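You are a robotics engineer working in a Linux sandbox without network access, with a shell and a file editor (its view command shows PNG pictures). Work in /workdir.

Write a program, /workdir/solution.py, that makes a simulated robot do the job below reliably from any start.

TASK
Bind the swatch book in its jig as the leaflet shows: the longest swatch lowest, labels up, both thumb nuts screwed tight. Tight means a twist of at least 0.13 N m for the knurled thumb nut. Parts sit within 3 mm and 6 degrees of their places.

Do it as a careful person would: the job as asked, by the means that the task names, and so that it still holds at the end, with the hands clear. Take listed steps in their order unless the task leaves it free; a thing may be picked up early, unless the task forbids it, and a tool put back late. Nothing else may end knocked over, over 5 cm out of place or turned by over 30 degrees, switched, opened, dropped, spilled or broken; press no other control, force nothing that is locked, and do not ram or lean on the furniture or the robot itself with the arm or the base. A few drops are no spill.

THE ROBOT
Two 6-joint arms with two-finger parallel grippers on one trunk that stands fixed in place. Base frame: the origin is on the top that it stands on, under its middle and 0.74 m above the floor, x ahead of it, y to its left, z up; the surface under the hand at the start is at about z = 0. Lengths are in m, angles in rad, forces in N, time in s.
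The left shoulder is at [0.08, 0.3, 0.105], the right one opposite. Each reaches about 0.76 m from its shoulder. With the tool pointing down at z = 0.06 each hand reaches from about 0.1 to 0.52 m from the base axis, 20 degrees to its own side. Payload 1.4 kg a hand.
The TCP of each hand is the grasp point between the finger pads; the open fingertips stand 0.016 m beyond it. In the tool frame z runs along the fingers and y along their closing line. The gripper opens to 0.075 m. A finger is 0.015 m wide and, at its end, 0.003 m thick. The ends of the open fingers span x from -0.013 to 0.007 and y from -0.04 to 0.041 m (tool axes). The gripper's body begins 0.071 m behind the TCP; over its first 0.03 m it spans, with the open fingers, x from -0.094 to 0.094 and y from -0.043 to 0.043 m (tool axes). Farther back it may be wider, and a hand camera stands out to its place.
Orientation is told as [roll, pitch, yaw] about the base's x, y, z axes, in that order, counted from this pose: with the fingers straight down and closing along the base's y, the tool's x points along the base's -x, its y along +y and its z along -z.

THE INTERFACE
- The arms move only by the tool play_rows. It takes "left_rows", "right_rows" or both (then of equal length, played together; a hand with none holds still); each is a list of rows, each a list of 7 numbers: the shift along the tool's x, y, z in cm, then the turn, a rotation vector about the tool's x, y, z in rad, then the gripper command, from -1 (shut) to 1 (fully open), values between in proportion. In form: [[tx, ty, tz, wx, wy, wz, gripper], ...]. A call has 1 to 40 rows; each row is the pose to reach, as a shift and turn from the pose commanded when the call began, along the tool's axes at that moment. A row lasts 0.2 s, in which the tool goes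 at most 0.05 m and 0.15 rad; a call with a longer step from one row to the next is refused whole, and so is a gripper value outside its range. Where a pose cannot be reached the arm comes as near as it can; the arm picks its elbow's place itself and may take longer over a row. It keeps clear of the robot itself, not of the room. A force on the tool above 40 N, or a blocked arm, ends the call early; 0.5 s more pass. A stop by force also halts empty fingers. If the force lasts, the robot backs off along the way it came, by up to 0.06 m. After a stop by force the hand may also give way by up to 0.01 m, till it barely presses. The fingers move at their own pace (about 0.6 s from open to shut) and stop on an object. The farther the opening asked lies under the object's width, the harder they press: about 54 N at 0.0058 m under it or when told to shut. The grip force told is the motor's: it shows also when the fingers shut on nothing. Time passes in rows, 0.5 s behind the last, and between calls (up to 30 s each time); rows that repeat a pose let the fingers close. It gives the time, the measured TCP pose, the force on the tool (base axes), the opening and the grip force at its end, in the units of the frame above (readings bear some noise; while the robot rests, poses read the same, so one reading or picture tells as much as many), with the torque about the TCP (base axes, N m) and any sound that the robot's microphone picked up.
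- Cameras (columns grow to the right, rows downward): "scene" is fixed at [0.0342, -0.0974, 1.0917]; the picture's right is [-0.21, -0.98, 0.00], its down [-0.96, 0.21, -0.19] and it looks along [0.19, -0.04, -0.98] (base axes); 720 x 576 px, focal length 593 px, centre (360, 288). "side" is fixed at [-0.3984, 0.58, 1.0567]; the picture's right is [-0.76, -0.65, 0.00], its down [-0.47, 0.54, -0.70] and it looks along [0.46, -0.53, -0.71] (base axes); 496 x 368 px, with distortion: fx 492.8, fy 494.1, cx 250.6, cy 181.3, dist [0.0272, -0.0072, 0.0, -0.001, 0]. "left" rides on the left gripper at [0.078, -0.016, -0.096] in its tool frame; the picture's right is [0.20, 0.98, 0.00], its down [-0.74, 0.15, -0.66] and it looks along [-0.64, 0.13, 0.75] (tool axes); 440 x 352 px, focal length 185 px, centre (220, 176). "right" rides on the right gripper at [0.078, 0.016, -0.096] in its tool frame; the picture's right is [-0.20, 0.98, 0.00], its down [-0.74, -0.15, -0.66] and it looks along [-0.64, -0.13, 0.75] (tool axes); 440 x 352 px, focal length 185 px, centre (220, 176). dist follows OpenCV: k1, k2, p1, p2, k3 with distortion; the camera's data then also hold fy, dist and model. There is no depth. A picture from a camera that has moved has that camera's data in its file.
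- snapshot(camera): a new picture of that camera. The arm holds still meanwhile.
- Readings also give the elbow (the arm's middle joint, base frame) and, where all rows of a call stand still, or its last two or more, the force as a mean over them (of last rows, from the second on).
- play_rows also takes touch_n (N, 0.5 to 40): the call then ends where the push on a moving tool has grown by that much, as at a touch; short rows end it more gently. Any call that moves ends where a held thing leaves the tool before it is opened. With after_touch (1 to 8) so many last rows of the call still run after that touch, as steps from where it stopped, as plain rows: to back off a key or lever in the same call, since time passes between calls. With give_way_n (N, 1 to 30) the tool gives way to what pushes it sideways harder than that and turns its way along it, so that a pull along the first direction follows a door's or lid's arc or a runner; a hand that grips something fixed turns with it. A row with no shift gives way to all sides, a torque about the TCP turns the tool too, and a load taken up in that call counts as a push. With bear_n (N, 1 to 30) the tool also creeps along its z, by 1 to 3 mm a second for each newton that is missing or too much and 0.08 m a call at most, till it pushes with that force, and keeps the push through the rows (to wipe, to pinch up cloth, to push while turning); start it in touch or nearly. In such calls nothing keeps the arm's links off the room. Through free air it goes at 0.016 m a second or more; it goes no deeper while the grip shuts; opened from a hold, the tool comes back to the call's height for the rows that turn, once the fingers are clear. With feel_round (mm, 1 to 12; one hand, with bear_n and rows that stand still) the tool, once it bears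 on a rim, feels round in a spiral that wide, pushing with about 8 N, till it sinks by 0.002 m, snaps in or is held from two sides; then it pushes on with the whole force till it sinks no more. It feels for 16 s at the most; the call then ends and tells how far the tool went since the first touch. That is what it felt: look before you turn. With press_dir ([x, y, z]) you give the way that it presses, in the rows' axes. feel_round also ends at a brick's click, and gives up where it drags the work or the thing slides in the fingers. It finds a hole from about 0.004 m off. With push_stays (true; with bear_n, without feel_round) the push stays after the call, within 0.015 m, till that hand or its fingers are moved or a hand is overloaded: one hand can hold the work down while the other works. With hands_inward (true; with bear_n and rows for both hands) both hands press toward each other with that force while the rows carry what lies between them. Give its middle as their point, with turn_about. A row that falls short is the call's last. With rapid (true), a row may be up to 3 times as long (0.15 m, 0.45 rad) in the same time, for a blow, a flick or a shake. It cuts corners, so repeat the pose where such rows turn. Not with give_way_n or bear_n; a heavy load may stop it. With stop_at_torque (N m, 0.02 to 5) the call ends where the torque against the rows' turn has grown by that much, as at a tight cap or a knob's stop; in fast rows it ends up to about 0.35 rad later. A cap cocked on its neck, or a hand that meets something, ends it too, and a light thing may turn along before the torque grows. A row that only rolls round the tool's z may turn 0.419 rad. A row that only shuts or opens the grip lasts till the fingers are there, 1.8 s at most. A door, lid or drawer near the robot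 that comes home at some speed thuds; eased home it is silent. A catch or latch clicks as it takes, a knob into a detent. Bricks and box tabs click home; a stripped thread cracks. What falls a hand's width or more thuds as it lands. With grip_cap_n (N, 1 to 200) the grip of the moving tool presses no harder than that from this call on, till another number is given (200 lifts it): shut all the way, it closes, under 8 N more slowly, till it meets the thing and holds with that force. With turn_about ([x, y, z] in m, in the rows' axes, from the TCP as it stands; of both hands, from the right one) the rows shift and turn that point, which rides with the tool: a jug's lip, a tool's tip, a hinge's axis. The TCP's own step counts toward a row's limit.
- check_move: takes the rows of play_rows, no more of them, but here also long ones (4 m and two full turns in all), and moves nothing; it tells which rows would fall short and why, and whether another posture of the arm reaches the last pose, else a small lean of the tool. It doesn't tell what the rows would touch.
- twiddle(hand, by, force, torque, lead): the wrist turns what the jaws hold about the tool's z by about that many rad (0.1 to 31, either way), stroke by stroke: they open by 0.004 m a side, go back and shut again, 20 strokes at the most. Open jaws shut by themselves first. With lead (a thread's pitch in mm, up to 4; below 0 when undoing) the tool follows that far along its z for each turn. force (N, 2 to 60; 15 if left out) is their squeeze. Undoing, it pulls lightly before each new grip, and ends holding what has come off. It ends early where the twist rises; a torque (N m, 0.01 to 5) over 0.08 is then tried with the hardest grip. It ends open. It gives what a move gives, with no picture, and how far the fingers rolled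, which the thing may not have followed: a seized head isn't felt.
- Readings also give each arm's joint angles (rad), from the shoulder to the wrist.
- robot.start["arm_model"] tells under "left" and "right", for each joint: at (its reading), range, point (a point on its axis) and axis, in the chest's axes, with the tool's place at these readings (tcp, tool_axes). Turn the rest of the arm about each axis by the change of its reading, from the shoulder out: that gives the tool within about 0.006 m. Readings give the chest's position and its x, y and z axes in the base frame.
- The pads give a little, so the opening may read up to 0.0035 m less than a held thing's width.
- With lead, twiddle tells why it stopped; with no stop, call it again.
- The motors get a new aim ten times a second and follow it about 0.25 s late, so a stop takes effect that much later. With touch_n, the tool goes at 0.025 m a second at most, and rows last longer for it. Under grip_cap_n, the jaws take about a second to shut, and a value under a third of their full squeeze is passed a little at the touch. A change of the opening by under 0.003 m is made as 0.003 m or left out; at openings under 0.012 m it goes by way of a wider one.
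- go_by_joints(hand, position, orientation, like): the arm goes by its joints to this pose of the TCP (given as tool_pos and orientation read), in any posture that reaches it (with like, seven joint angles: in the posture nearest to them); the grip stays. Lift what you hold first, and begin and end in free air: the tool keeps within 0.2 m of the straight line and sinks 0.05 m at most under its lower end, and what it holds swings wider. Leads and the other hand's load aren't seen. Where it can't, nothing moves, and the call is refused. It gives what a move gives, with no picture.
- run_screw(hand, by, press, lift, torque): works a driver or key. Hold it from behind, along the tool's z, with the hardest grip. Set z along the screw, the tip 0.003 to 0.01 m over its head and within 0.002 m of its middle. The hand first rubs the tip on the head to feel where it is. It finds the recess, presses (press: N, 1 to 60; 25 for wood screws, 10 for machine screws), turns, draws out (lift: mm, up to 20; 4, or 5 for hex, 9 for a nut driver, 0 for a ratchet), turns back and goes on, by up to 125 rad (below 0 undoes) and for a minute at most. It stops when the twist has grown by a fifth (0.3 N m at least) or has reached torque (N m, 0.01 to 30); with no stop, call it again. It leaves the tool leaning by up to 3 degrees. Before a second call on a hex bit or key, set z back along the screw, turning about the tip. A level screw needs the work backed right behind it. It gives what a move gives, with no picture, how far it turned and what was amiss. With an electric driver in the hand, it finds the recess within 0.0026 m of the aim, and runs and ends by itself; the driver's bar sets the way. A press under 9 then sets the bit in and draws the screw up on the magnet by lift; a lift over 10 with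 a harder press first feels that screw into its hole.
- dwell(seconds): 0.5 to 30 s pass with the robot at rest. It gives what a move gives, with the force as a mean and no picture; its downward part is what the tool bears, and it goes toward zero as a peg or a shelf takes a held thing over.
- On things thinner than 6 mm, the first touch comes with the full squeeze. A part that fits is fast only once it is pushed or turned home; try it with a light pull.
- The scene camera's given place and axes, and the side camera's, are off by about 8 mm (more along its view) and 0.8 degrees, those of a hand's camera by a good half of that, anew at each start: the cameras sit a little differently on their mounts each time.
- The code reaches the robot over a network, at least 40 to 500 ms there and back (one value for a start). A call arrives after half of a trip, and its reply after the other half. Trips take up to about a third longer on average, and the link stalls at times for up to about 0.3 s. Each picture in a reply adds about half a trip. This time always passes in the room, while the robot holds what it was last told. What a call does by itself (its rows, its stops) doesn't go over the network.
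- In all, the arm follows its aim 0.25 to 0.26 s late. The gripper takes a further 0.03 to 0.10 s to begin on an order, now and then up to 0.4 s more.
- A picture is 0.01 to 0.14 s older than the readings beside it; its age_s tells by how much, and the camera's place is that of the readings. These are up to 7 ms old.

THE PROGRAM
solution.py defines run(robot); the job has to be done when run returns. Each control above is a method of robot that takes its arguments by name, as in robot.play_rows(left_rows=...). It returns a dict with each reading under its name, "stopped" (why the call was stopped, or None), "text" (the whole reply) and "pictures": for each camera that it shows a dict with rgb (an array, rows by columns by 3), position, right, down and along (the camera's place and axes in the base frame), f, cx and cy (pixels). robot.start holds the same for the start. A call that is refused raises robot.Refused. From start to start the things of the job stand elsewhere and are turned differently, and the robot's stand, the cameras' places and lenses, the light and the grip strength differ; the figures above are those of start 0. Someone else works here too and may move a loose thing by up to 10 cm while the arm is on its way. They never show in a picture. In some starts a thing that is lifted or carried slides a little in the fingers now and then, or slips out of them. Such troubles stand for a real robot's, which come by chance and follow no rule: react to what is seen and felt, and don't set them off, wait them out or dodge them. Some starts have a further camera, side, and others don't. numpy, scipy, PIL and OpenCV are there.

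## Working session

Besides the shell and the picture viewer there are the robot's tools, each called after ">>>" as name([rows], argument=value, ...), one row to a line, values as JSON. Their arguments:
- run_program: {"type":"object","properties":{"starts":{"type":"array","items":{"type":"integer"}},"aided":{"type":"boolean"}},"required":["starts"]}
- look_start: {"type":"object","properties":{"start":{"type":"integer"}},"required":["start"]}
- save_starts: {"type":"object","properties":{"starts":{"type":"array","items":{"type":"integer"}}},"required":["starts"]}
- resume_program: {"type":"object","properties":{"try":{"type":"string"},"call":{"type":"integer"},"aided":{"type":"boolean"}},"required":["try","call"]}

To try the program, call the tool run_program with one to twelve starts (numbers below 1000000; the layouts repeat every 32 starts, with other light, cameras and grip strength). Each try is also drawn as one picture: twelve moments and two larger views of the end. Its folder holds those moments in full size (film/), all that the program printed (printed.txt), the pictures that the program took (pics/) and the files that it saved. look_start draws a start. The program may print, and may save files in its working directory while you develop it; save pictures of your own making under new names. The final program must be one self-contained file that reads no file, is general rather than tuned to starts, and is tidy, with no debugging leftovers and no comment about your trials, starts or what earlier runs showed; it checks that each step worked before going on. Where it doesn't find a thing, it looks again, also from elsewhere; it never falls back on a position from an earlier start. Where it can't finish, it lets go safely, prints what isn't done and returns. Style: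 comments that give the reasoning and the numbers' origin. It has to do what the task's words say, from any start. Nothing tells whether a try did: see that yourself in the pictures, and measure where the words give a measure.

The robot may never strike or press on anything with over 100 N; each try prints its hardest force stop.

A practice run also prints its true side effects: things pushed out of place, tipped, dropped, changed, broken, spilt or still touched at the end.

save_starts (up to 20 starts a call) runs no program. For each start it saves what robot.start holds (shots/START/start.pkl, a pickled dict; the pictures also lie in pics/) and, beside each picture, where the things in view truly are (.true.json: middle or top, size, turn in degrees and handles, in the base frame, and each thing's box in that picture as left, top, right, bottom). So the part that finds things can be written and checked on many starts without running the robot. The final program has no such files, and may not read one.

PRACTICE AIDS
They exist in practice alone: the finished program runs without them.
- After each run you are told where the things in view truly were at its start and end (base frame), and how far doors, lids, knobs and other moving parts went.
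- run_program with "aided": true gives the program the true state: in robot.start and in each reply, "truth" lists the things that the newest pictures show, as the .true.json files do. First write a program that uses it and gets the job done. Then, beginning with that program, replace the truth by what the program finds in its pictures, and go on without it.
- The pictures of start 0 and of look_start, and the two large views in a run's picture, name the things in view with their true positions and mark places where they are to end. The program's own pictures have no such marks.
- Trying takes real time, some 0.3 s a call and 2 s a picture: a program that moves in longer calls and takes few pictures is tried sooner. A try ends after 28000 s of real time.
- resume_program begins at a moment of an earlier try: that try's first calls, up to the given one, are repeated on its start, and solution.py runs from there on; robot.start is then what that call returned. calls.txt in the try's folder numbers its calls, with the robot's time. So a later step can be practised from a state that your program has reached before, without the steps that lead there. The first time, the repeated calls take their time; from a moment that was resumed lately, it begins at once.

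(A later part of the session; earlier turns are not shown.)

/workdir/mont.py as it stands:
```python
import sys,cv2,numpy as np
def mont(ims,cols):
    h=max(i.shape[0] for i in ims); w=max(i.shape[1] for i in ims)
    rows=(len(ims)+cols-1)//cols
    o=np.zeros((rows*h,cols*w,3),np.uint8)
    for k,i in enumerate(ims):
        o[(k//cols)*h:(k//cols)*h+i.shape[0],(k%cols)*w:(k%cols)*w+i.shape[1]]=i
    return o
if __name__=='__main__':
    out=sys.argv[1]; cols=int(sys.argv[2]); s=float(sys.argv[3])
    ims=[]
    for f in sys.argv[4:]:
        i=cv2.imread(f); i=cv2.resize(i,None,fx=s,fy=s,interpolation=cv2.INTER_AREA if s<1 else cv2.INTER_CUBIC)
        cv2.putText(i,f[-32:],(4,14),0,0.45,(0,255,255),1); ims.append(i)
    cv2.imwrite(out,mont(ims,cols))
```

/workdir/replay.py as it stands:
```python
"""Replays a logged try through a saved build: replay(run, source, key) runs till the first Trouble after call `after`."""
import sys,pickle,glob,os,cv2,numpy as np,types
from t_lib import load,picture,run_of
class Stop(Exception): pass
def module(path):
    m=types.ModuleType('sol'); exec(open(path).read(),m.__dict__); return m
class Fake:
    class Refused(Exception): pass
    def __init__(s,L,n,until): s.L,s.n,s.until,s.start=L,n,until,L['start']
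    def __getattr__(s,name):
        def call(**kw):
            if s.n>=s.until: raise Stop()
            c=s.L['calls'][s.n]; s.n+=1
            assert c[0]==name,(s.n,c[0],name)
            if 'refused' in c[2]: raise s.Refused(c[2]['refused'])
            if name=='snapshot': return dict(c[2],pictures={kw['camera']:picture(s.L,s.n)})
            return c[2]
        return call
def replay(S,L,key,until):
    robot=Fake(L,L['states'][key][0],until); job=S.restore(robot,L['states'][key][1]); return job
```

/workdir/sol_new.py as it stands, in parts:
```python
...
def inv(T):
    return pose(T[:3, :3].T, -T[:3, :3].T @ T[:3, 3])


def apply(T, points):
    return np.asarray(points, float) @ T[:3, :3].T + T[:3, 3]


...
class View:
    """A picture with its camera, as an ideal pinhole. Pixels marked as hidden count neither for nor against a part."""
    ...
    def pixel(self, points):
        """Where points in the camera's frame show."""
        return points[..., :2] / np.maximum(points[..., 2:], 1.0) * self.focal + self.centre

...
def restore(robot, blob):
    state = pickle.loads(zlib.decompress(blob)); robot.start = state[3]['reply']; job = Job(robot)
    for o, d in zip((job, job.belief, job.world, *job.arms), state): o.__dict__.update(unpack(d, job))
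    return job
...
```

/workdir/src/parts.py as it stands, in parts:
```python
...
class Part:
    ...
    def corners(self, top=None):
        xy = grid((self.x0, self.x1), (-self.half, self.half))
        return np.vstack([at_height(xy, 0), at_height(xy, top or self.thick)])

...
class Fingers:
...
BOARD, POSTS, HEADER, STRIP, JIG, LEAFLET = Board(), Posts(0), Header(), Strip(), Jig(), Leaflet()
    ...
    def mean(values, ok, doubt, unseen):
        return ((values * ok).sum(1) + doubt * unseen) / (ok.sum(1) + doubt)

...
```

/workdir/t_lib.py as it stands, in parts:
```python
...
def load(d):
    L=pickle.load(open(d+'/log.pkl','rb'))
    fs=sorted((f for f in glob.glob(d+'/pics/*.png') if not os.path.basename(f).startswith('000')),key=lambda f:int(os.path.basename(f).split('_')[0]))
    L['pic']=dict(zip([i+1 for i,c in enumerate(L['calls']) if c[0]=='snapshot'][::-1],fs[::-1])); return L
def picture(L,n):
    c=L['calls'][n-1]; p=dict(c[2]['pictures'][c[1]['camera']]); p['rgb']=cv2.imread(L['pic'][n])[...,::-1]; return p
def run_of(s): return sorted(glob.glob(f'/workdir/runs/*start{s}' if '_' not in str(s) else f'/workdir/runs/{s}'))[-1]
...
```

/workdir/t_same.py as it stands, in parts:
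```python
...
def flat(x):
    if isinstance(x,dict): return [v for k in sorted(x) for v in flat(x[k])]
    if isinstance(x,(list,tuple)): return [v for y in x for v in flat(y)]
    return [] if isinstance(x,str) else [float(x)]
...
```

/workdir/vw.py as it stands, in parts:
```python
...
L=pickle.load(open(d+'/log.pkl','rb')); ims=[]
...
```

```bash
cd /workdir && cp -r src src_035 && cp solution.py sol_035.py && grep -E "^0 [0-9]+ (TROUBLE|MISS|CRASH|SHORT|DRAG|POSTURE)" runs/035_start1036/notes.txt | cut -c1-170; echo; grep -E "^0 [0-9]+ (TROUBLE|CRASH|SHORT|DRAG|POSTURE|PICK|PUT)" runs/035_start1039/notes.txt | cut -c1-170; cat nn.py
```

```text
0 431 TROUBLE the binding strip is not where it was
0 448 TROUBLE the binding strip is not where it was
0 461 TROUBLE there is no room for the fingers beside the binding strip
0 471 TROUBLE there is no room for the fingers beside the binding strip
0 475 TROUBLE the binding strip is out of reach
0 500 TROUBLE the binding strip is not where it was
0 526 TROUBLE the binding strip is not where it was
0 548 DRAG binding strip right [45.7 20.3 -0.00]
0 554 TROUBLE the binding strip is not where it was
0 565 TROUBLE the binding strip is not where it was
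0 591 TROUBLE the binding strip is not where it was
0 626 TROUBLE the binding strip is not where it was
0 652 TROUBLE the binding strip is not where it was
0 670 TROUBLE the binding strip is not where it was
0 693 TROUBLE the binding strip is not where it was
0 728 TROUBLE the binding strip is not where it was
0 754 TROUBLE the binding strip is not where it was
0 780 TROUBLE the binding strip is not where it was
0 800 TROUBLE the binding strip is out of reach
0 817 TROUBLE the binding strip is out of reach
0 834 TROUBLE the binding strip is out of reach

0 12 PICK back board left cost 0.71 G -37.9 10.0 flip False
0 52 PUT back board [1.57 -0.20 0.19 -0.17 -0.20 -0.30]
0 57 PICK black swatch left cost 0.24 G -2.1 -10.0 flip False
0 93 PUT black swatch [1.19 -0.36 6.5 -0.51 -1.54 0.46]
0 98 PICK blue swatch left cost 0.00 G 0.00 -0.00 flip False
0 125 PUT blue swatch [0.01 0.54 -0.46 0.39 -0.42 -0.57]
0 130 PICK green swatch left cost 0.00 G 0.00 -0.00 flip False
0 156 PUT green swatch [-0.53 -0.44 -0.88 0.35 1.11 0.17]
0 161 PICK red swatch left cost 0.00 G 0.00 -0.00 flip False
0 185 PUT red swatch [0.59 0.11 0.51 -0.22 0.03 0.23]
0 190 PICK orange swatch left cost 0.00 G 0.00 -0.00 flip False
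0 217 PUT orange swatch [-0.11 0.20 -0.12 0.08 0.39 -0.05]
0 226 PICK yellow swatch right cost 3.1 G 0.00 0.00 slant False tip False spot [160.0 -80.0 0.00]
0 251 PICK yellow swatch left cost 0.10 G 0.00 -0.00 flip False
0 286 PUT yellow swatch [1.46 -0.06 0.02 -0.92 0.14 0.42]
0 291 PICK pink swatch left cost 0.00 G 0.00 -0.00 flip False
0 314 PUT pink swatch [-0.07 0.23 -0.37 -0.52 -0.14 0.04]
0 319 PICK white swatch left cost 0.09 G 0.00 -0.00 flip False
0 342 PUT white swatch [-0.02 0.28 -1.35 0.46 0.55 -0.51]
0 347 PICK header card left cost 0.00 G 0.00 -0.00 flip False
0 360 SHORT left [-6.5 17.8 2.5 0.01 -0.04 0.00] False
0 361 TROUBLE the left arm was stopped: stopped in row 9 (left hand): the held thing left the tool; the commanded pose is now the measured one
0 407 PICK header card left cost 1.44 G 9.9 -10.0 flip False
0 418 TROUBLE the left arm cannot take up the pose
0 418 PICK header card left cost 1.65 G -4.1 -20.0 flip False
0 437 SHORT left [-3.2 2.7 -18.3 -0.01 0.02 0.03] False
0 438 TROUBLE the left arm was stopped: stopped in row 3 (left hand): the held thing left the tool; the commanded pose is now the measured one
0 445 PICK header card right cost 3.6 G -12.0 0.00 slant False tip False spot [120.0 100.0 -0.26]
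0 462 TROUBLE the fingers missed the header card
0 468 PICK header card right cost 4.1 G -2.1 10.0 slant False tip False spot [140.0 40.0 -1.31]
0 474 TROUBLE the header card is not where it was
0 542 PICK header card left cost 0.10 G 0.00 -0.00 flip False
0 559 TROUBLE the header card is not where it was
0 619 PICK header card left cost 2.5 G 12.0 -0.00 flip False
0 634 TROUBLE the header card is not where it was
0 702 PICK header card left cost 0.94 G -2.1 -10.0 flip False
0 719 TROUBLE the header card is not where it was
0 787 PICK header card left cost 2.3 G -9.9 10.0 flip False
0 802 TROUBLE the header card is not where it was
0 870 PICK header card left cost 3.7 G -16.1 -20.0 flip False
0 885 TROUBLE the header card is not where it was
0 953 PICK header card left cost 3.6 G 2.1 10.0 flip False
0 970 TROUBLE the header card is not where it was
0 1038 PICK header card left cost 4.8 G 6.0 -30.0 flip False
0 1053 TROUBLE the header card is not where it was
0 1121 PICK header card left cost 6.0 G -2.1 -10.0 flip False
0 1136 TROUBLE the header card is not where it was
0 1204 PICK header card left cost 2.2 G 7.9 -20.0 flip False
0 1219 TROUBLE the header card is not where it was
0 1297 DRAG header card right [-28.4 41.2 -0.00]
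0 1303 TROUBLE the header card is not where it was
0 1353 PICK header card right cost 7.6 G -8.0 42.0 slant False tip False spot [420.0 -100.0 1.31]
0 1359 TROUBLE the header card is not where it was
0 1409 DRAG header card right [-6.0 49.6 -0.00]
0 1415 TROUBLE the header card is not where it was
0 1465 PICK header card right cost 5.1 G 4.1 20.0 slant False tip False spot [120.0 100.0 -1.05]
0 1471 TROUBLE the header card is not where it was
0 1545 PICK header card right cost 5.0 G 2.1 10.0 slant False tip False spot [120.0 100.0 -1.05]
0 1551 TROUBLE the header card is not where it was
0 1627 PICK header card right cost 6.2 G 6.0 30.0 slant False tip False spot [120.0 100.0 -1.05]
0 1633 TROUBLE the header card is not where it was
"""nt.py start from to [maxlevel] [name-substring for truth] [grep]"""
import pickle,sys,glob,re,numpy as np
s=sys.argv[1]; d=sorted(glob.glob(f'runs/*start{s}' if '_' not in s else f'runs/{s}'))[-1]
L=pickle.load(open(d+'/log.pkl','rb')); a,b=int(sys.argv[2]),int(sys.argv[3]); lv=int(sys.argv[4]) if len(sys.argv)>4 else 1
name=sys.argv[5] if len(sys.argv)>5 else ''; pat=sys.argv[6] if len(sys.argv)>6 else ''
out=[(n,1,t) for l,n,t in L['notes'] if a<=n<=b and l<=lv and re.search(pat,t)]
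if name:
    for i,c in enumerate(L['calls']):
        if a<=i+1<=b and c[0]=='snapshot':
            for t in c[2].get('truth',[]):
                if name in t['name']: out.append((i+1,0,f"   TRUE {t['name'][:6]} {(np.array(t['centre'])*1e3).round(1).tolist()} yaw {t['yaw']} tilt {t.get('tilt')}"))
for n,_,t in sorted(out,key=lambda e:e[:2]): print(n,t[:170])
```

```bash
cd /workdir && for s in 1051 1028 1049 1029 1034 1043 1046; do echo == $s; grep -E "^0 [0-9]+ (TROUBLE|CRASH|SHORT|DRAG|POSTURE)" runs/035_start$s/notes.txt | cut -c1-150; grep -c MISS runs/035_start$s/notes.txt; done
```

```text
== 1051
0 697 SHORT left [-3.1 -3.6 17.4 -0.03 -0.02 -0.00] False
0 698 TROUBLE the left arm was stopped: stopped in row 6 (left hand): the held thing left the tool; the commanded pose is now the measured one
0 741 POSTURE second thumb nut Nut 1.26 False
0 741 TROUBLE the second thumb nut lies another way than it seemed
0 807 POSTURE second thumb nut NutOnSide 1.05 False
0 807 TROUBLE the second thumb nut lies another way than it seemed
0 817 TROUBLE the second thumb nut is not where it was
0 844 POSTURE second thumb nut NutOnSide 1.05 False
0 844 TROUBLE the second thumb nut lies another way than it seemed
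0 899 POSTURE second thumb nut Nut 1.26 False
0 899 TROUBLE the second thumb nut lies another way than it seemed
0 957 POSTURE second thumb nut NutOnSide 1.05 False
0 957 TROUBLE the second thumb nut lies another way than it seemed
0 967 TROUBLE the second thumb nut is not where it was
0 994 POSTURE second thumb nut NutOnSide 1.05 False
0 994 TROUBLE the second thumb nut lies another way than it seemed
0 1014 SHORT left [-3.0 1.53 19.1 0.03 -0.02 0.00] False
0 1015 TROUBLE the left arm was stopped: stopped in row 6 (left hand): the held thing left the tool; the commanded pose is now the measured one
0 1043 POSTURE second thumb nut NutOnSide 1.05 False
0 1043 TROUBLE the second thumb nut lies another way than it seemed
0 1053 TROUBLE the second thumb nut is not where it was
0 1080 POSTURE second thumb nut NutOnSide 1.05 False
0 1080 TROUBLE the second thumb nut lies another way than it seemed
0 1090 POSTURE second thumb nut NutOnSide 1.05 True
0 1090 TROUBLE the second thumb nut lies another way than it seemed
0
== 1028
0 836 SHORT left [-6.1 8.1 6.9 0.04 -0.02 -0.32] False
0 837 TROUBLE the left arm was stopped: stopped in row 13 (left hand): the held thing left the tool; the commanded pose is now the measured one
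0 853 SHORT left [-16.1 2.4 -9.5 0.04 0.07 -0.04] False
0 854 TROUBLE the left arm was stopped: stopped in row 16 (left hand): the held thing left the tool; the commanded pose is now the measured one
0 869 SHORT left [-14.7 3.7 6.2 0.06 -0.06 -0.94] False
0 870 TROUBLE the left arm was stopped: stopped in row 6 (left hand): the held thing left the tool; the commanded pose is now the measured one
0 894 SHORT left [-18.4 1.23 -9.2 0.04 0.08 -0.05] False
0 895 TROUBLE the left arm was stopped: stopped in row 16 (left hand): the held thing left the tool; the commanded pose is now the measured one
0 910 SHORT left [-13.8 5.5 6.9 0.06 -0.06 -0.90] False
0 911 TROUBLE the left arm was stopped: stopped in row 6 (left hand): the held thing left the tool; the commanded pose is now the measured one
0 940 SHORT left [-13.3 1.66 7.8 0.06 -0.06 -0.85] False
0 941 TROUBLE the left arm was stopped: stopped in row 7 (left hand): the held thing left the tool; the commanded pose is now the measured one
0 958 SHORT left [-7.1 9.4 6.1 0.04 -0.00 -0.22] False
0 959 TROUBLE the left arm was stopped: stopped in row 14 (left hand): the held thing left the tool; the commanded pose is now the measured one
0 974 SHORT left [-14.2 3.1 4.7 0.06 -0.05 -0.83] False
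0 975 TROUBLE the left arm was stopped: stopped in row 7 (left hand): the held thing left the tool; the commanded pose is now the measured one
0 999 SHORT left [-14.5 4.8 -8.7 0.05 0.06 -0.04] False
0 1000 TROUBLE the left arm was stopped: stopped in row 16 (left hand): the held thing left the tool; the commanded pose is now the measured one
0 1015 SHORT left [-17.7 13.0 3.6 0.08 -0.03 -0.82] False
0 1016 TROUBLE the left arm was stopped: stopped in row 7 (left hand): the held thing left the tool; the commanded pose is now the measured one
0 1033 SHORT left [-12.9 5.5 2.7 0.06 -0.05 -0.78] False
0 1034 TROUBLE the left arm was stopped: stopped in row 8 (left hand): the held thing left the tool; the commanded pose is now the measured one
1
== 1049
0 51 TROUBLE the back board is not to be seen in its place
0 357 TROUBLE the header card is not where it was
0 406 TROUBLE the header card is not where it was
0 453 TROUBLE the header card is not where it was
0 500 POSTURE header card Header 0.00 True
0 500 TROUBLE the header card lies another way than it seemed
0 510 POSTURE header card Header 0.00 True
0 510 TROUBLE the header card lies another way than it seemed
0 558 POSTURE header card Header 1.71 False
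0 558 TROUBLE the header card lies another way than it seemed
0 582 TROUBLE the fingers missed the header card
0 596 TROUBLE the header card is not where it was
0
== 1029
0 131 SHORT left [0.81 -0.48 6.8 -0.00 -0.01 -0.00] False
0 132 TROUBLE the left arm was stopped: stopped in row 4 (left hand): the held thing left the tool; the commanded pose is now the measured one
0 903 SHORT right [-9.5 -8.6 8.5 0.01 0.05 -0.38] False
0 904 TROUBLE the right arm was stopped: stopped in row 13 (right hand): the held thing left the tool; the commanded pose is now the measured one
0 940 SHORT right [-4.1 -12.9 8.4 0.03 0.08 -0.94] False
0 941 TROUBLE the right arm was stopped: stopped in row 7 (right hand): the held thing left the tool; the commanded pose is now the measured one
1
== 1034
0 531 TROUBLE the first thumb nut is not where it was
0
== 1043
0 406 TROUBLE the binding strip is not to be seen in its place
1
== 1046
0 19 TROUBLE the left arm cannot take up the pose
0
```

```bash
cd /workdir && python nn.py 035_start1036 0 14 1 "" "scene|jig" | head -30; python nn.py 035_start1036 415 475 1 strip | cut -c1-190; cat vm.py
```

```text
11 jig 0.68 [307.5 17.5 0.00] 0.01 leaflet [186.9 -30.0 2.0]
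12 scene scene blue swatch 0.73 [248.3 230.0 12.0] 0.07
12 scene scene green swatch 0.77 [229.6 402.4 12.0] 0.08
12 scene scene red swatch 0.65 [276.6 -81.0 12.0] 0.09
12 scene scene orange swatch 0.69 [222.4 310.6 12.0] 0.07
12 scene scene yellow swatch 0.71 [283.8 -335.0 12.0] 0.08
12 scene scene pink swatch 0.74 [222.2 142.5 12.0] 0.07
12 scene scene back board 0.76 [393.6 174.6 0.00] -1.12
12 scene scene black swatch 0.66 [306.5 -249.6 12.0] 0.08
12 scene scene white swatch 0.72 [433.6 -315.6 7.0] 1.61
12 scene scene header card 0.71 [405.7 -124.8 12.0] 0.11
12 scene scene binding strip 0.57 [416.1 -204.4 12.0] 0.03
12 scene scene first thumb nut 0.79 [131.3 -238.8 0.00] -0.00
12 scene scene second thumb nut 0.78 [404.3 -401.5 -0.00] -0.00
418    TRUE bindin [413.0, -220.0, 14.0] yaw -84.0 tilt 0
418 scene scene binding strip 0.58 [398.7 -216.9 12.0] 0.07
418 scene scene binding strip 0.64 [283.6 11.5 54.1] 1.87
418 PICK binding strip left cost 25.1 G 0.00 -0.00 flip False
424    TRUE bindin [413.0, -220.0, 14.0] yaw -84.0 tilt 0
424   find jig score 0.72 agree 0.94 0.94 off [-0.16 -1.13 0.00 -0.01 0.52 0.14]
424   jig True 14.8
424   posts 0.57 2.2 [0.26 0.62 0.00 -0.00 0.00 0.07]
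426    TRUE bindin [413.0, -220.0, 14.0] yaw -84.0 tilt 0
426   find jig score 0.70 agree 0.97 0.97 off [0.15 0.06 -0.35 0.04 0.58 -0.16]
426   jig True 4.3
426   posts 0.50 4.3 [0.26 0.63 0.01 -0.00 0.00 0.08]
431    TRUE bindin [413.0, -220.0, 14.0] yaw -84.0 tilt 0
431   find binding strip score 0.53 agree 0.34 0.49 off [-5.4 0.38 -2.7 -2.3 4.3 -27.2]
431   find binding strip score 0.55 agree 0.21 0.78 off [5.9 3.2 -21.2 3.8 10.1 -25.3]
431 TROUBLE the binding strip is not where it was
435    TRUE bindin [413.0, -220.0, 14.0] yaw -84.0 tilt 0
435 scene scene binding strip 0.64 [283.6 11.5 54.1] 1.88
435 PICK binding strip left cost 27.7 G -2.1 -10.0 flip False
441    TRUE bindin [413.0, -220.0, 14.0] yaw -84.0 tilt 0
441   find jig score 0.64 agree 0.90 0.90 off [0.73 0.05 -0.26 0.11 0.25 0.14]
441   jig True 2.3
441   posts 0.62 2.5 [0.25 0.61 0.00 -0.00 0.00 -0.14]
443    TRUE bindin [413.0, -220.0, 14.0] yaw -84.0 tilt 0
443   find jig score 0.66 agree 0.97 0.97 off [0.68 0.62 0.31 0.11 0.17 -0.04]
443   jig True 10.0
443   posts 0.85 1.97 [0.24 0.64 0.01 -0.00 0.00 -0.14]
448    TRUE bindin [413.0, -220.0, 14.0] yaw -84.0 tilt 0
448   find binding strip score 0.56 agree 0.31 0.81 off [1.68 -4.0 0.63 -18.5 31.9 -13.4]
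448   find binding strip score 0.57 agree 0.31 0.66 off [-3.2 1.16 -8.2 -9.9 5.6 -27.4]
448 TROUBLE the binding strip is not where it was
454    TRUE bindin [413.0, -220.0, 14.0] yaw -84.0 tilt 0
454 scene scene binding strip 0.59 [283.8 11.6 54.1] 1.86
455    TRUE bindin [413.0, -220.0, 14.0] yaw -84.0 tilt 0
455 PICK binding strip right cost 28.7 G 0.00 0.00 slant False tip False spot [320.0 120.0 -0.26]
461    TRUE bindin [413.0, -220.0, 14.0] yaw -84.0 tilt 0
461   find binding strip score 0.62 agree 0.23 0.68 off [9.2 -0.46 -8.0 10.4 -20.1 -27.4]
461   find binding strip score 0.65 agree 0.21 0.23 off [73.7 94.0 27.3 3.4 0.15 -50.4]
461 TROUBLE there is no room for the fingers beside the binding strip
465    TRUE bindin [413.0, -220.0, 14.0] yaw -84.0 tilt 0
465 PICK binding strip right cost 0.02 G 0.00 0.00 slant False tip False spot [320.0 120.0 -2.4]
471    TRUE bindin [413.0, -220.0, 14.0] yaw -84.0 tilt 0
471   find binding strip score 0.58 agree 0.44 0.48 off [2.4 -2.2 -5.1 10.2 2.6 -10.6]
471   find binding strip score 0.68 agree 0.47 0.50 off [4.2 7.0 -17.0 24.6 -14.4 -11.3]
471   moved 329.0
471 TROUBLE there is no room for the fingers beside the binding strip
475    TRUE bindin [413.0, -220.0, 14.0] yaw -84.0 tilt 0
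475 TROUBLE the binding strip is out of reach
"""vm.py run:call,call run:call ... [z2] [c(..)] [n4] [raw]"""
import sys,subprocess,cv2
from mont import mont
opts=[a for a in sys.argv[1:] if ':' not in a]; ims=[]
cols=int(next((a[1:] for a in opts if a[0]=='n'),4))
for a in sys.argv[1:]:
    if ':' in a:
        r,cs=a.split(':')
        import glob
        r=sorted(glob.glob(f'runs/*start{r}'))[-1][5:] if '_' not in r else r
        for c in cs.split(','):
            sys.argv_backup=sys.argv; g={'__name__':'x'}; old=sys.argv; sys.argv=['vw.py',r,c]+opts
            exec(open('vw.py').read(),g); sys.argv=old; im=g['ims'][0]; cv2.putText(im,r.split('start')[1],(3,30),0,.5,(0,255,255),2); ims.append(im)
cv2.imwrite('v/a.png',mont(ims,min(cols,len(ims))))
```

```bash
cd /workdir && python nn.py 035_start1036 475 834 1 "" "scene|PICK|TROUBLE" | cut -c1-150 | head -90; python vm.py 035_start1036:418,431 n2
```

```text
475 TROUBLE the binding strip is out of reach
476 scene scene binding strip 0.56 [283.8 11.4 54.1] 1.87
476 scene scene binding strip 0.56 [283.8 11.4 54.1] 1.87
483 scene scene binding strip 0.58 [272.4 -70.4 7.0] 1.21
484 scene left arm binding strip 0.52 [88.1 744.8 7.0] 0.38
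485 scene right arm binding strip 0.60 [47.5 -391.8 7.0] 0.24
494 PICK binding strip right cost 5.0 G 6.0 30.0 slant False tip False spot [320.0 120.0 2.9]
500 TROUBLE the binding strip is not where it was
504 scene scene binding strip 0.47 [659.0 -343.9 7.0] 0.23
504 scene scene binding strip 0.47 [659.0 -343.9 7.0] 0.23
511 scene scene binding strip 0.67 [0.86 -403.1 7.0] 1.08
520 PICK binding strip right cost 3.7 G 4.1 20.0 slant False tip False spot [320.0 120.0 2.9]
526 TROUBLE the binding strip is not where it was
530 scene scene binding strip 0.47 [659.0 -344.0 7.0] 0.23
530 scene scene binding strip 0.47 [659.0 -344.0 7.0] 0.23
537 scene scene binding strip 0.55 [8.3 405.0 7.0] 0.88
538 scene left arm binding strip 0.52 [89.9 742.6 7.0] 0.39
539 scene right arm binding strip 0.66 [50.8 -386.8 7.0] -0.01
554 TROUBLE the binding strip is not where it was
558 scene scene binding strip 0.46 [659.2 -344.0 7.0] 0.24
558 scene scene binding strip 0.70 [-10.9 -369.7 7.0] 1.59
559 PICK binding strip right cost 25.0 G -6.0 30.0 slant False tip False spot [340.0 140.0 -0.26]
565 TROUBLE the binding strip is not where it was
569 scene scene binding strip 0.41 [283.6 11.9 54.1] 1.89
569 scene scene binding strip 0.41 [283.6 11.9 54.1] 1.89
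576 scene scene binding strip 0.62 [1.60 -375.2 7.0] 1.22
585 PICK binding strip right cost 28.5 G -6.0 30.0 slant False tip False spot [340.0 140.0 -0.26]
591 TROUBLE the binding strip is not where it was
595 scene scene binding strip 0.47 [659.1 -344.0 7.0] 0.24
595 scene scene binding strip 0.47 [659.1 -344.0 7.0] 0.24
602 scene scene binding strip 0.57 [7.8 397.9 7.0] 0.89
603 scene left arm binding strip 0.52 [40.6 746.3 7.0] 2.7
604 scene right arm binding strip 0 [0.00 0.00 0.00] 0.00
611 scene scene binding strip 0.68 [-34.7 -510.9 7.0] 1.20
620 PICK binding strip right cost 3.8 G -4.1 20.0 slant False tip False spot [320.0 120.0 -0.26]
626 TROUBLE the binding strip is not where it was
630 scene scene binding strip 0.46 [659.2 -344.0 7.0] 0.24
630 scene scene binding strip 0.46 [659.2 -344.0 7.0] 0.24
637 scene scene binding strip 0.65 [9.0 -581.0 7.0] 2.3
646 PICK binding strip right cost 3.9 G 2.1 10.0 slant False tip False spot [300.0 120.0 -0.79]
652 TROUBLE the binding strip is not where it was
656 scene scene binding strip 0.59 [42.9 -628.3 7.0] -0.03
656 PICK binding strip right cost 0.97 G 0.00 -0.00 flip False
670 TROUBLE the binding strip is not where it was
674 scene scene binding strip 0.53 [35.7 -629.0 7.0] 2.7
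674 scene scene binding strip 0.53 [35.7 -629.0 7.0] 2.7
681 scene scene binding strip 0.56 [6.7 -518.7 7.0] 2.2
682 scene left arm binding strip 0.51 [96.5 748.4 7.0] 0.45
683 scene right arm binding strip 0.58 [92.7 -627.4 7.0] 0.51
683 PICK binding strip right cost 1.89 G 0.00 -0.00 flip False
693 TROUBLE the binding strip is not where it was
697 scene scene binding strip 0.52 [33.2 -626.1 7.0] 2.6
697 scene scene binding strip 0.52 [33.2 -626.1 7.0] 2.6
704 scene scene binding strip 0.56 [7.1 396.2 7.0] 0.94
705 scene left arm binding strip 0.53 [379.9 631.9 7.0] 2.8
706 scene right arm binding strip 0.54 [185.8 -626.2 7.0] 2.6
713 scene scene binding strip 0.63 [-35.0 372.3 7.0] 1.95
722 PICK binding strip left cost 4.2 G -6.0 30.0 slant False tip False spot [340.0 140.0 0.52]
728 TROUBLE the binding strip is not where it was
732 scene scene binding strip 0.47 [659.1 -343.8 7.0] 0.23
732 scene scene binding strip 0.47 [659.1 -343.8 7.0] 0.23
739 scene scene binding strip 0.68 [8.0 407.6 7.0] 0.93
748 PICK binding strip left cost 4.0 G -2.1 10.0 slant False tip False spot [320.0 120.0 2.9]
754 TROUBLE the binding strip is not where it was
758 scene scene binding strip 0.46 [659.2 -343.9 7.0] 0.24
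758 scene scene binding strip 0.46 [659.2 -343.9 7.0] 0.24
765 scene scene binding strip 0.61 [6.6 393.7 7.0] 0.94
774 PICK binding strip left cost 25.1 G -6.0 30.0 slant False tip False spot [360.0 140.0 0.52]
780 TROUBLE the binding strip is not where it was
784 scene scene binding strip 0.47 [659.1 -343.8 7.0] 0.23
784 scene scene binding strip 0.47 [659.1 -343.8 7.0] 0.23
791 scene scene binding strip 0.62 [0.13 275.7 7.0] 2.1
800 TROUBLE the binding strip is out of reach
801 scene scene binding strip 0.47 [659.0 -343.8 7.0] 0.23
801 scene scene binding strip 0.47 [659.0 -343.8 7.0] 0.23
808 scene scene binding strip 0.61 [128.1 279.4 7.0] 1.67
817 TROUBLE the binding strip is out of reach
818 scene scene binding strip 0.46 [659.1 -343.8 7.0] 0.23
818 scene scene binding strip 0.46 [659.1 -343.8 7.0] 0.23
825 scene scene binding strip 0.65 [129.5 249.2 7.0] 2.1
834 TROUBLE the binding strip is out of reach
```

View /workdir/v/a.png

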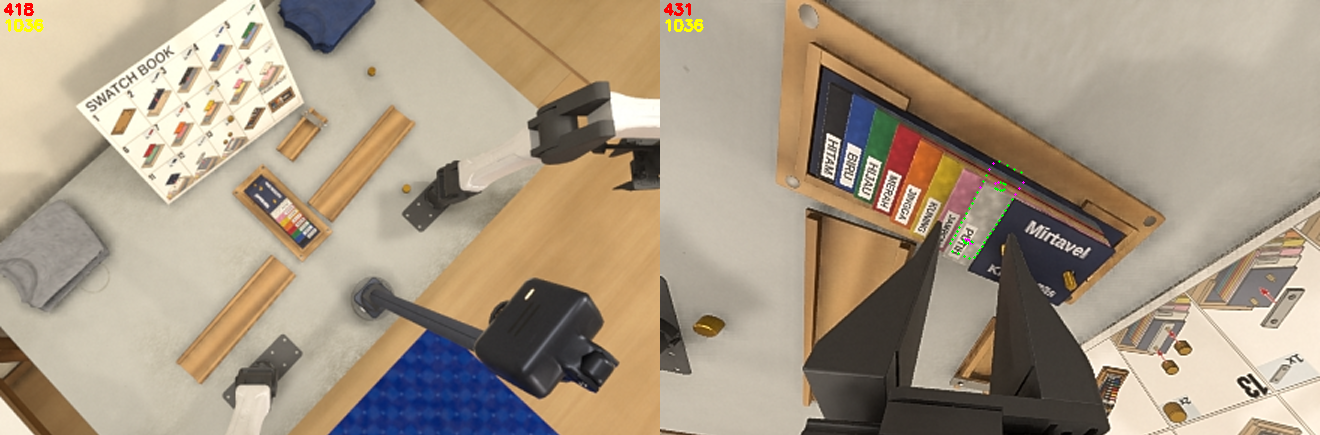

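```bash
cd /workdir && cat vw.py | head -40; cat > t_ghost.py <<'E'
from t_lib import *
from replay import *
S=module('sol_035.py')
d=run_of('035_start1036'); L=load(d)
ims=[]
for key,n,eye,xy,yaw in (('t475',485,'right',(47.5,-391.8),.24),('t500',511,'scene',(0.86,-403.1),1.08),('t554',558,'scene',(-10.9,-369.7),1.59),('t591',611,'scene',(-34.7,-510.9),1.2),('t626',637,'scene',(9,-581),2.3),('t652',656,'scene',(42.9,-628.3),0),('t728',739,'scene',(8,407.6),.93),('t780',808,'scene',(128.1,279.4),1.67),('t475',476,'scene',(398.7,-216.9),.07)):
    p=picture(L,n); v=View(p,[np.array([150,150,150.])])
    job=S.restore(Fake(L,0,0),L['states'][key][1])
    cam=job.belief['scene'] if eye=='scene' else v.T
    uv=v.pixel(apply(inv(cam)@flat(*xy,7,yaw),STRIP.corners()[[0,1,3,2]]))
    im=np.ascontiguousarray(p['rgb'][...,::-1]); c=uv.mean(0).astype(int); im=cv2.copyMakeBorder(im,60,60,60,60,0)
    im=cv2.resize(im[c[1]:c[1]+120,c[0]:c[0]+120],None,fx=3,fy=3,interpolation=cv2.INTER_CUBIC)
    cv2.polylines(im,[((uv-c+60.5)*3).astype(np.int32)],True,(0,255,0),1); cv2.putText(im,str(n),(3,15),0,.5,(0,0,255),2); ims.append(im)
from mont import mont
cv2.imwrite('v/a.png',mont(ims,3))
E
python t_ghost.py
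```

```text
"""vw.py run call... : hand pictures with the fitted edge points"""
import pickle,sys,cv2,glob,numpy as np
from mont import mont
d=glob.glob(f'runs/{sys.argv[1]}*')[0] if '_' in sys.argv[1] else None
L=pickle.load(open(d+'/log.pkl','rb')); ims=[]
args=[a for a in sys.argv[2:] if a.isdigit()]; z=float(next((a[1:] for a in sys.argv[2:] if a[0]=='z'),1.5)); crop=next((eval(a[1:]) for a in sys.argv[2:] if a[0]=='c'),(0,440,0,290)); cols=int(next((a[1:] for a in sys.argv[2:] if a[0]=='n'),3))
import os
fs=sorted((f for f in glob.glob(d+'/pics/*.png') if not os.path.basename(f).startswith('000')),key=lambda f:int(os.path.basename(f).split('_')[0])); PIC=dict(zip([i+1 for i,c in enumerate(L['calls']) if c[0]=='snapshot'][::-1],fs[::-1]))
for c in map(int,args):
    f=PIC[c]; im=cv2.imread(f)
    if 'scene' in f: im=cv2.resize(im,(440,352),interpolation=cv2.INTER_AREA)
    im=cv2.resize(im,None,fx=z,fy=z,interpolation=cv2.INTER_CUBIC); last={}
    for n,tr in L['views']:
        if n==c and 'raw' not in sys.argv:
            for t in tr:
                if t[0] not in last or t[2].mean()>=last[t[0]][2].mean(): last[t[0]]=t
    for t in last.values():
        for p,o in zip(t[1],t[2]): cv2.circle(im,(int((p[0]+.5)*z),int((p[1]+.5)*z)),1,(0,255,0) if o else (255,0,255),-1)
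    im=im[int(crop[2]*z):int(crop[3]*z),int(crop[0]*z):int(crop[1]*z)].copy(); cv2.putText(im,str(c),(3,14),0,.5,(0,0,255),2); ims.append(im)
cv2.imwrite('v/a.png',mont(ims,min(cols,len(ims))))Traceback (most recent call last):
  File "/workdir/t_ghost.py", line 12, in <module>
    im=cv2.resize(im[c[1]:c[1]+120,c[0]:c[0]+120],None,fx=3,fy=3,interpolation=cv2.INTER_CUBIC)
cv2.error: OpenCV(4.12.0) /io/opencv/modules/imgproc/src/resize.cpp:4208: error: (-215:Assertion failed) !ssize.empty() in function 'resize'
```

View /workdir/v/a.png

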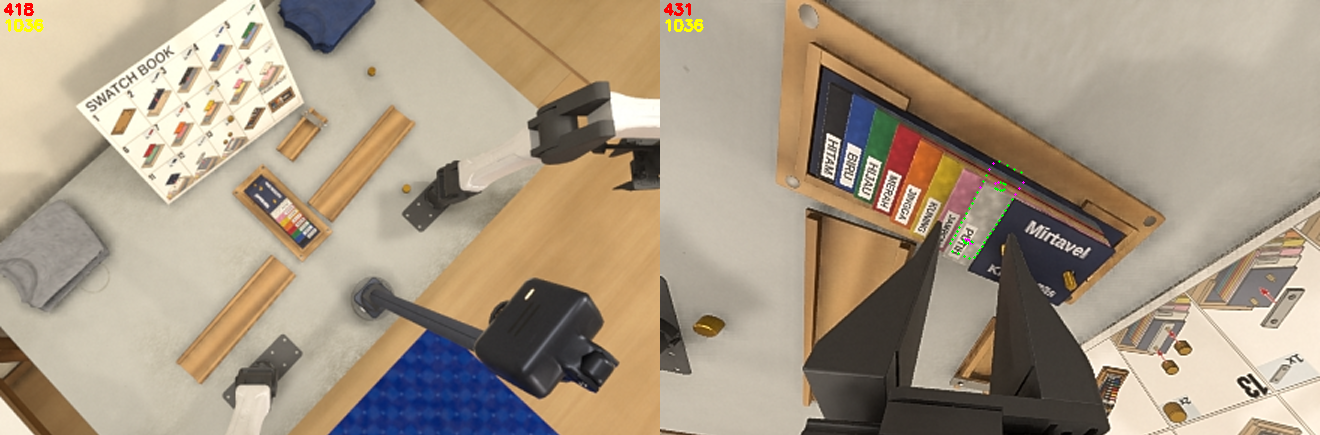

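```bash
cd /workdir && sed -i 's/c=uv.mean(0).astype(int);/c=np.clip(uv.mean(0).astype(int),0,[im.shape[1],im.shape[0]]); print(n,L["calls"][n-1][1],uv.mean(0));/' t_ghost.py && python t_ghost.py
```

```text
485 {'camera': 'right'} [175.31 -27.05]
511 {'camera': 'scene'} [525.26 194.32]
558 {'camera': 'scene'} [519.27 208.03]
611 {'camera': 'scene'} [568.41 172.72]
637 {'camera': 'scene'} [574.04 139.36]
656 {'camera': 'scene'} [576.35 115.94]
739 {'camera': 'scene'} [261.35 459.5 ]
808 {'camera': 'scene'} [266.08 372.95]
476 {'camera': 'scene'} [341.64 131.64]
```

View /workdir/v/a.png

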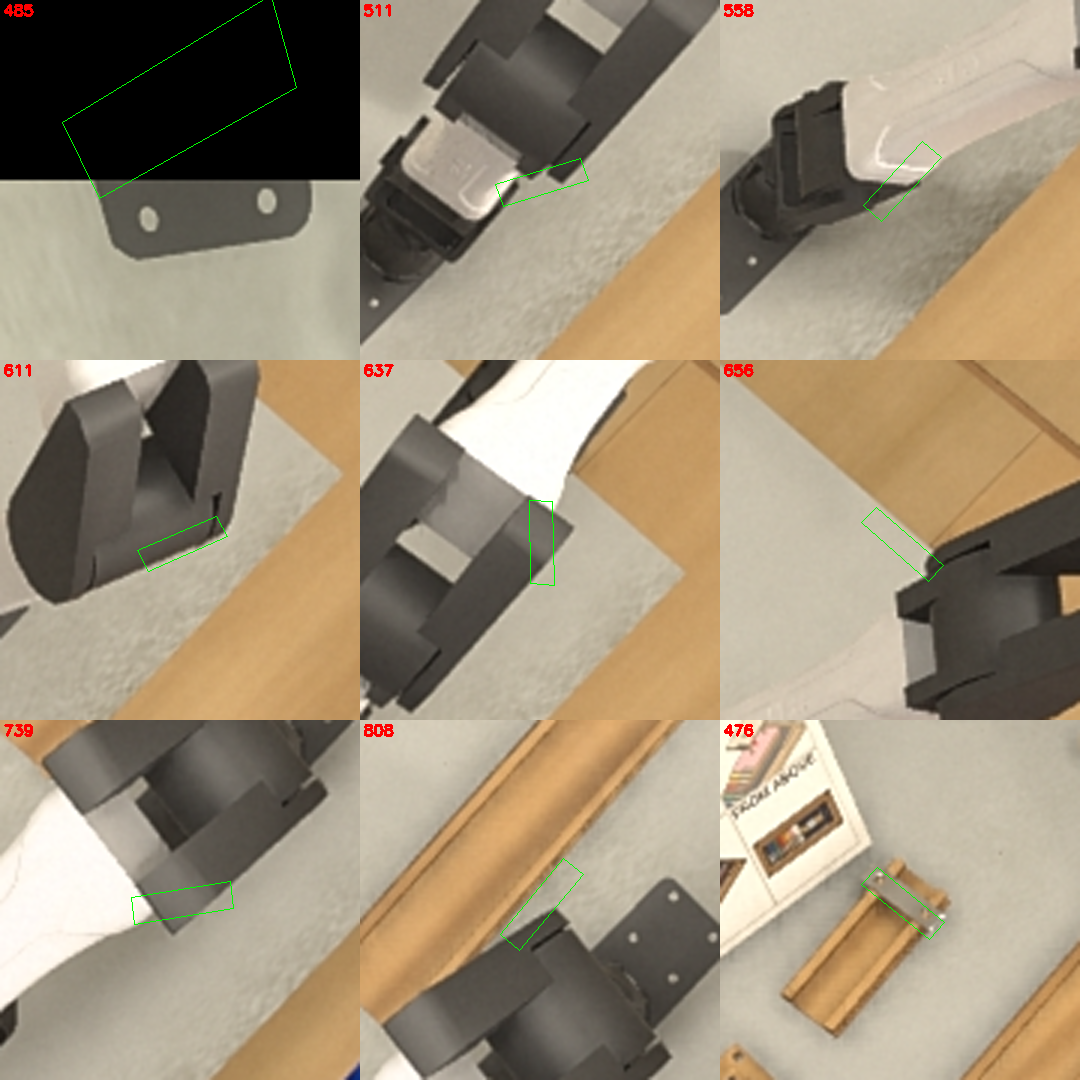

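```bash
cd /workdir && python nn.py 035_start1039 355 565 1 header "scene|PICK|TROUBLE|find header|moved|shut|short|held|enter|trim" | cut -c1-170 | awk '!/TRUE/ {print; next} {k=$0; sub(/^[0-9]+/,"",k); if (k!=p) print; p=k}' | head -120; python vm.py 035_start1039:413,415,417,424,436,444,451,462,468,474,555,559 n4 z1.1
```

```text
355   down, short 0.32
356   shut 55.0 21.7
357    TRUE header [403.0, 68.0, 14.0] yaw -94.0 tilt 0
357   find header card score 0.65 agree 0.96 0.96 off [0.72 -0.07 -0.78 0.09 0.21 0.51]
357   held [-0.86 -0.07 15.0] [-0.05 0.33 -0.41] 1.51
361 TROUBLE the left arm was stopped: stopped in row 9 (left hand): the held thing left the tool; the commanded pose is now the measured one
367    TRUE header [371.0, 154.0, 22.0] yaw -88.0 tilt 49
367   find header card score 0.22 agree 0.64 0.40 off [2.8 0.47 -6.7 -0.42 0.12 0.58]
371 scene scene header card 0.54 [376.4 148.8 7.0] 2.9
371 scene scene header card 0.54 [376.4 148.8 7.0] 2.9
378 scene scene header card 0.55 [378.1 144.7 7.0] 3.1
379 scene left arm header card 0 [0.00 0.00 0.00] 0.00
380 scene right arm header card 0 [0.00 0.00 0.00] 0.00
387 scene scene header card 0.55 [376.5 148.8 7.0] 2.9
388 scene left arm header card 0.31 [534.7 705.7 7.0] 2.2
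389 scene right arm header card 0.34 [705.5 -159.8 7.0] 0.52
396 scene scene header card 0.31 [690.9 -340.4 7.0] 1.63
397 scene left arm header card 0.45 [369.5 154.3 7.0] 0.62
398 scene right arm header card 0.31 [561.7 -340.0 7.0] 2.6
407 scene scene header card 0.55 [376.5 148.8 7.0] 2.9
407 scene scene header card 0.55 [376.5 148.8 7.0] 2.9
407 PICK header card left cost 1.44 G 9.9 -10.0 flip False
418   find header card score 0.52 agree 0.25 0.27 off [3.6 3.2 -11.8 -7.8 4.6 -4.5]
418   find header card score 0.76 agree 0.25 0.87 off [-3.6 10.2 9.5 79.3 8.7 27.2]
418   moved 940.5
418 TROUBLE the left arm cannot take up the pose
418 PICK header card left cost 1.65 G -4.1 -20.0 flip False
426   find header card score 0.76 agree 0.80 0.81 off [1.22 -1.43 -1.88 0.53 0.75 0.32]
426   find header card score 0.76 agree 0.81 0.76 off [1.33 -1.52 -2.0 0.71 0.69 0.53]
428   find header card score 0.68 agree 0.84 0.84 off [-0.86 0.42 -0.30 0.62 -1.35 0.94]
428   find header card score 0.63 agree 0.84 0.82 off [0.47 0.42 -0.41 0.58 0.84 0.85]
430   find header card score 0.64 agree 0.83 0.83 off [-0.54 -0.34 0.80 0.22 -0.23 0.27]
430   find header card score 0.64 agree 0.83 0.80 off [-0.57 -0.35 0.83 0.30 -0.27 0.27]
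430   trim [-0.42 2.2 -0.42 2.3] h 6.4
431   trim [-0.32 2.1 -0.32 2.2] h 7.8
432   trim [0.64 -1.56 0.64 -1.26] h 8.2
433   trim [-0.15 -0.78 -0.15 -0.59] h 8.1
434   find header card score 0.64 agree 0.85 0.85 off [-0.29 -0.04 0.50 0.30 -0.46 0.02]
434   find header card score 0.64 agree 0.85 0.85 off [-0.30 -0.05 0.50 0.35 -0.50 0.04]
434   trim [-0.10 -0.64 -0.10 -0.45] h 7.9
436   down, short 6.5
438 TROUBLE the left arm was stopped: stopped in row 3 (left hand): the held thing left the tool; the commanded pose is now the measured one
445    TRUE header [372.0, 156.0, 22.0] yaw -90.0 tilt 50
445 PICK header card right cost 3.6 G -12.0 0.00 slant False tip False spot [120.0 100.0 -0.26]
451   find header card score 0.83 agree 0.72 0.72 off [1.56 2.1 -1.86 1.40 -1.18 -2.1]
451   find header card score 0.83 agree 0.73 0.73 off [1.97 1.67 -2.7 1.81 -2.2 -1.40]
453   find header card score 0.83 agree 0.89 0.89 off [0.42 -0.57 -0.72 0.56 -2.2 0.85]
453   find header card score 0.83 agree 0.91 0.91 off [0.54 -0.61 -0.90 0.14 -2.8 1.02]
455   find header card score 0.75 agree 0.94 0.94 off [0.06 0.27 0.34 0.45 -0.92 0.37]
455   find header card score 0.75 agree 0.91 0.91 off [0.02 0.28 0.37 0.53 -0.99 0.38]
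455   trim [1.23 -0.04 1.23 0.17] h 6.3
456   trim [1.29 0.13 1.29 0.36] h 6.9
457   trim [0.18 0.64 0.18 0.84] h 7.2
458   find header card score 0.71 agree 0.81 0.81 off [1.54 1.07 0.30 -0.27 -0.21 -0.00]
458   find header card score 0.71 agree 0.81 0.81 off [1.59 1.07 0.29 -0.24 -0.07 -0.03]
458   trim [-0.96 0.29 -0.97 0.49] h 6.6
460   down, short 5.6
461   shut 19.7 21.8
462 TROUBLE the fingers missed the header card
468    TRUE header [373.0, 148.0, 28.0] yaw -90.0 tilt 87
468 PICK header card right cost 4.1 G -2.1 10.0 slant False tip False spot [140.0 40.0 -1.31]
474   find header card score 0.38 agree 0.30 0.33 off [0.97 -9.9 0.41 -0.40 0.63 17.9]
474   find header card score 0.40 agree 0.43 0.81 off [1.91 -1.49 8.2 45.6 -6.0 3.7]
474 TROUBLE the header card is not where it was
483   find header card score 0.23 agree 0.36 0.63 off [4.1 1.59 -5.6 0.73 3.9 1.85]
489 scene scene header card 0.36 [383.6 193.4 52.6] 1.24
489 scene scene header card 0.36 [383.6 193.4 52.6] 1.24
496 scene scene header card 0.36 [383.5 193.4 52.6] 1.24
497 scene left arm header card 0 [0.00 0.00 0.00] 0.00
498 scene right arm header card 0 [0.00 0.00 0.00] 0.00
505 scene scene header card 0.36 [384.0 193.4 52.6] 1.24
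506 scene left arm header card 0.32 [543.7 734.9 7.0] 1.56
507 scene right arm header card 0.32 [534.7 -191.5 7.0] 0.51
514 scene scene header card 0.31 [687.8 -342.3 7.0] 1.62
515 scene left arm header card 0.34 [405.3 144.8 7.0] 0.48
516 scene right arm header card 0.33 [557.8 -337.1 7.0] 2.6
525 scene scene header card 0.36 [383.5 193.4 52.6] 1.24
525 scene scene header card 0.36 [383.5 193.4 52.6] 1.24
532 scene scene header card 0.36 [383.5 193.4 52.6] 1.24
533 scene left arm header card 0 [0.00 0.00 0.00] 0.00
534 scene right arm header card 0 [0.00 0.00 0.00] 0.00
541 scene scene header card 0.36 [383.7 193.4 52.6] 1.24
542 scene left arm header card 0.45 [278.2 213.7 52.6] 1.58
542 PICK header card left cost 0.10 G 0.00 -0.00 flip False
559   find header card score 0.26 agree 0.33 0.45 off [-26.0 -11.3 -14.1 -9.4 -0.19 1.92]
559   find header card score 0.24 agree 0.37 0.39 off [-27.4 3.6 14.8 32.3 10.0 5.2]
559 TROUBLE the header card is not where it was
562   find header card score 0.24 agree 0.65 0.73 off [3.8 1.18 -7.7 0.09 0.24 0.21]Traceback (most recent call last):
  File "/workdir/vm.py", line 13, in <module>
    exec(open('vw.py').read(),g); sys.argv=old; im=g['ims'][0]; cv2.putText(im,r.split('start')[1],(3,30),0,.5,(0,255,255),2); ims.append(im)
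    ~~~~^^^^^^^^^^^^^^^^^^^^^^^^
  File "<string>", line 10, in <module>
KeyError: 417
```

```bash
cd /workdir && python vm.py 035_start1039:367,418,426,430,451,455,458,474,562 n3 z1.1
```

```text
(no output)
```

View /workdir/v/a.png

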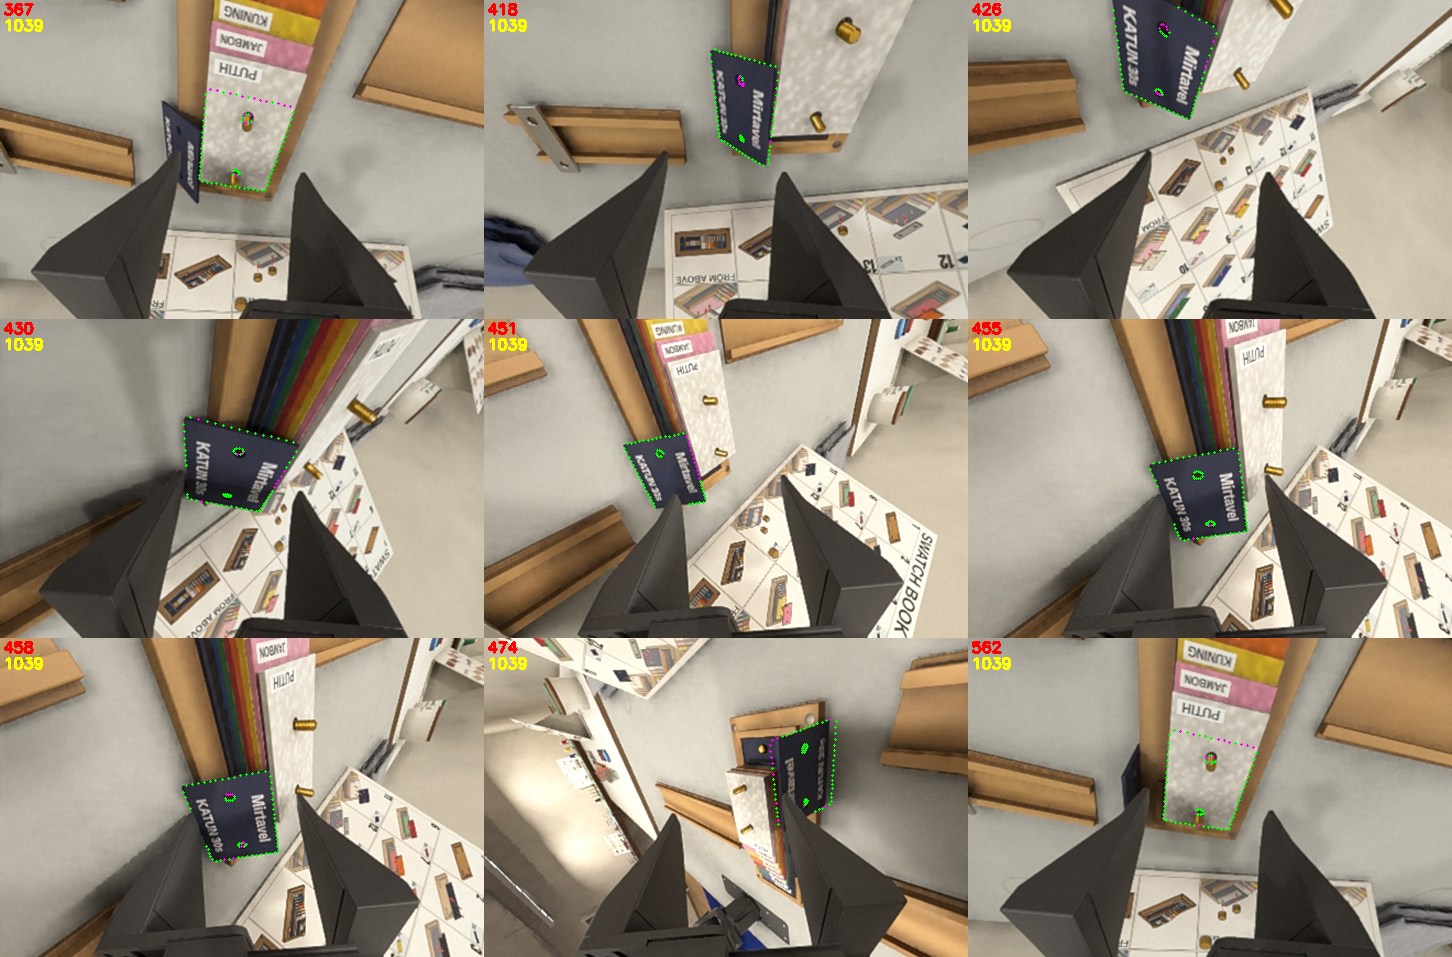

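```bash
cd /workdir && cat t_drops.py; ls runs | sed 's/_start.*//' | uniq -c | tail -22 | tr '\n' ' '
```

```text
import glob,pickle,collections,sys
for f in sorted(glob.glob('runs/*/log.pkl')):
    try: L=pickle.load(open(f,'rb')); L['calls']
    except Exception as e: continue
    seen=collections.defaultdict(set)
    for n,(name,kw,rep) in enumerate(L['calls']):
        for t in rep.get('truth') or []:
            nm=t.get('name','')
            if 'nut' not in nm and 30<(t.get('tilt') or 0)<150 and name=='snapshot' and kw.get('camera')=='scene':
                seen[nm].add((t.get('tilt'),tuple(t['centre'])))
    if seen: print(f,{k:sorted(v)[:3] for k,v in seen.items()})
      4 009      12 010       1 011       3 012       3 013       6 014       2 015       1 016       1 017       1 018      12 019      12 020       1 021       1 022       1 023      12 024      12 030      12 031       1 032      12 033      12 034      12 035 
```

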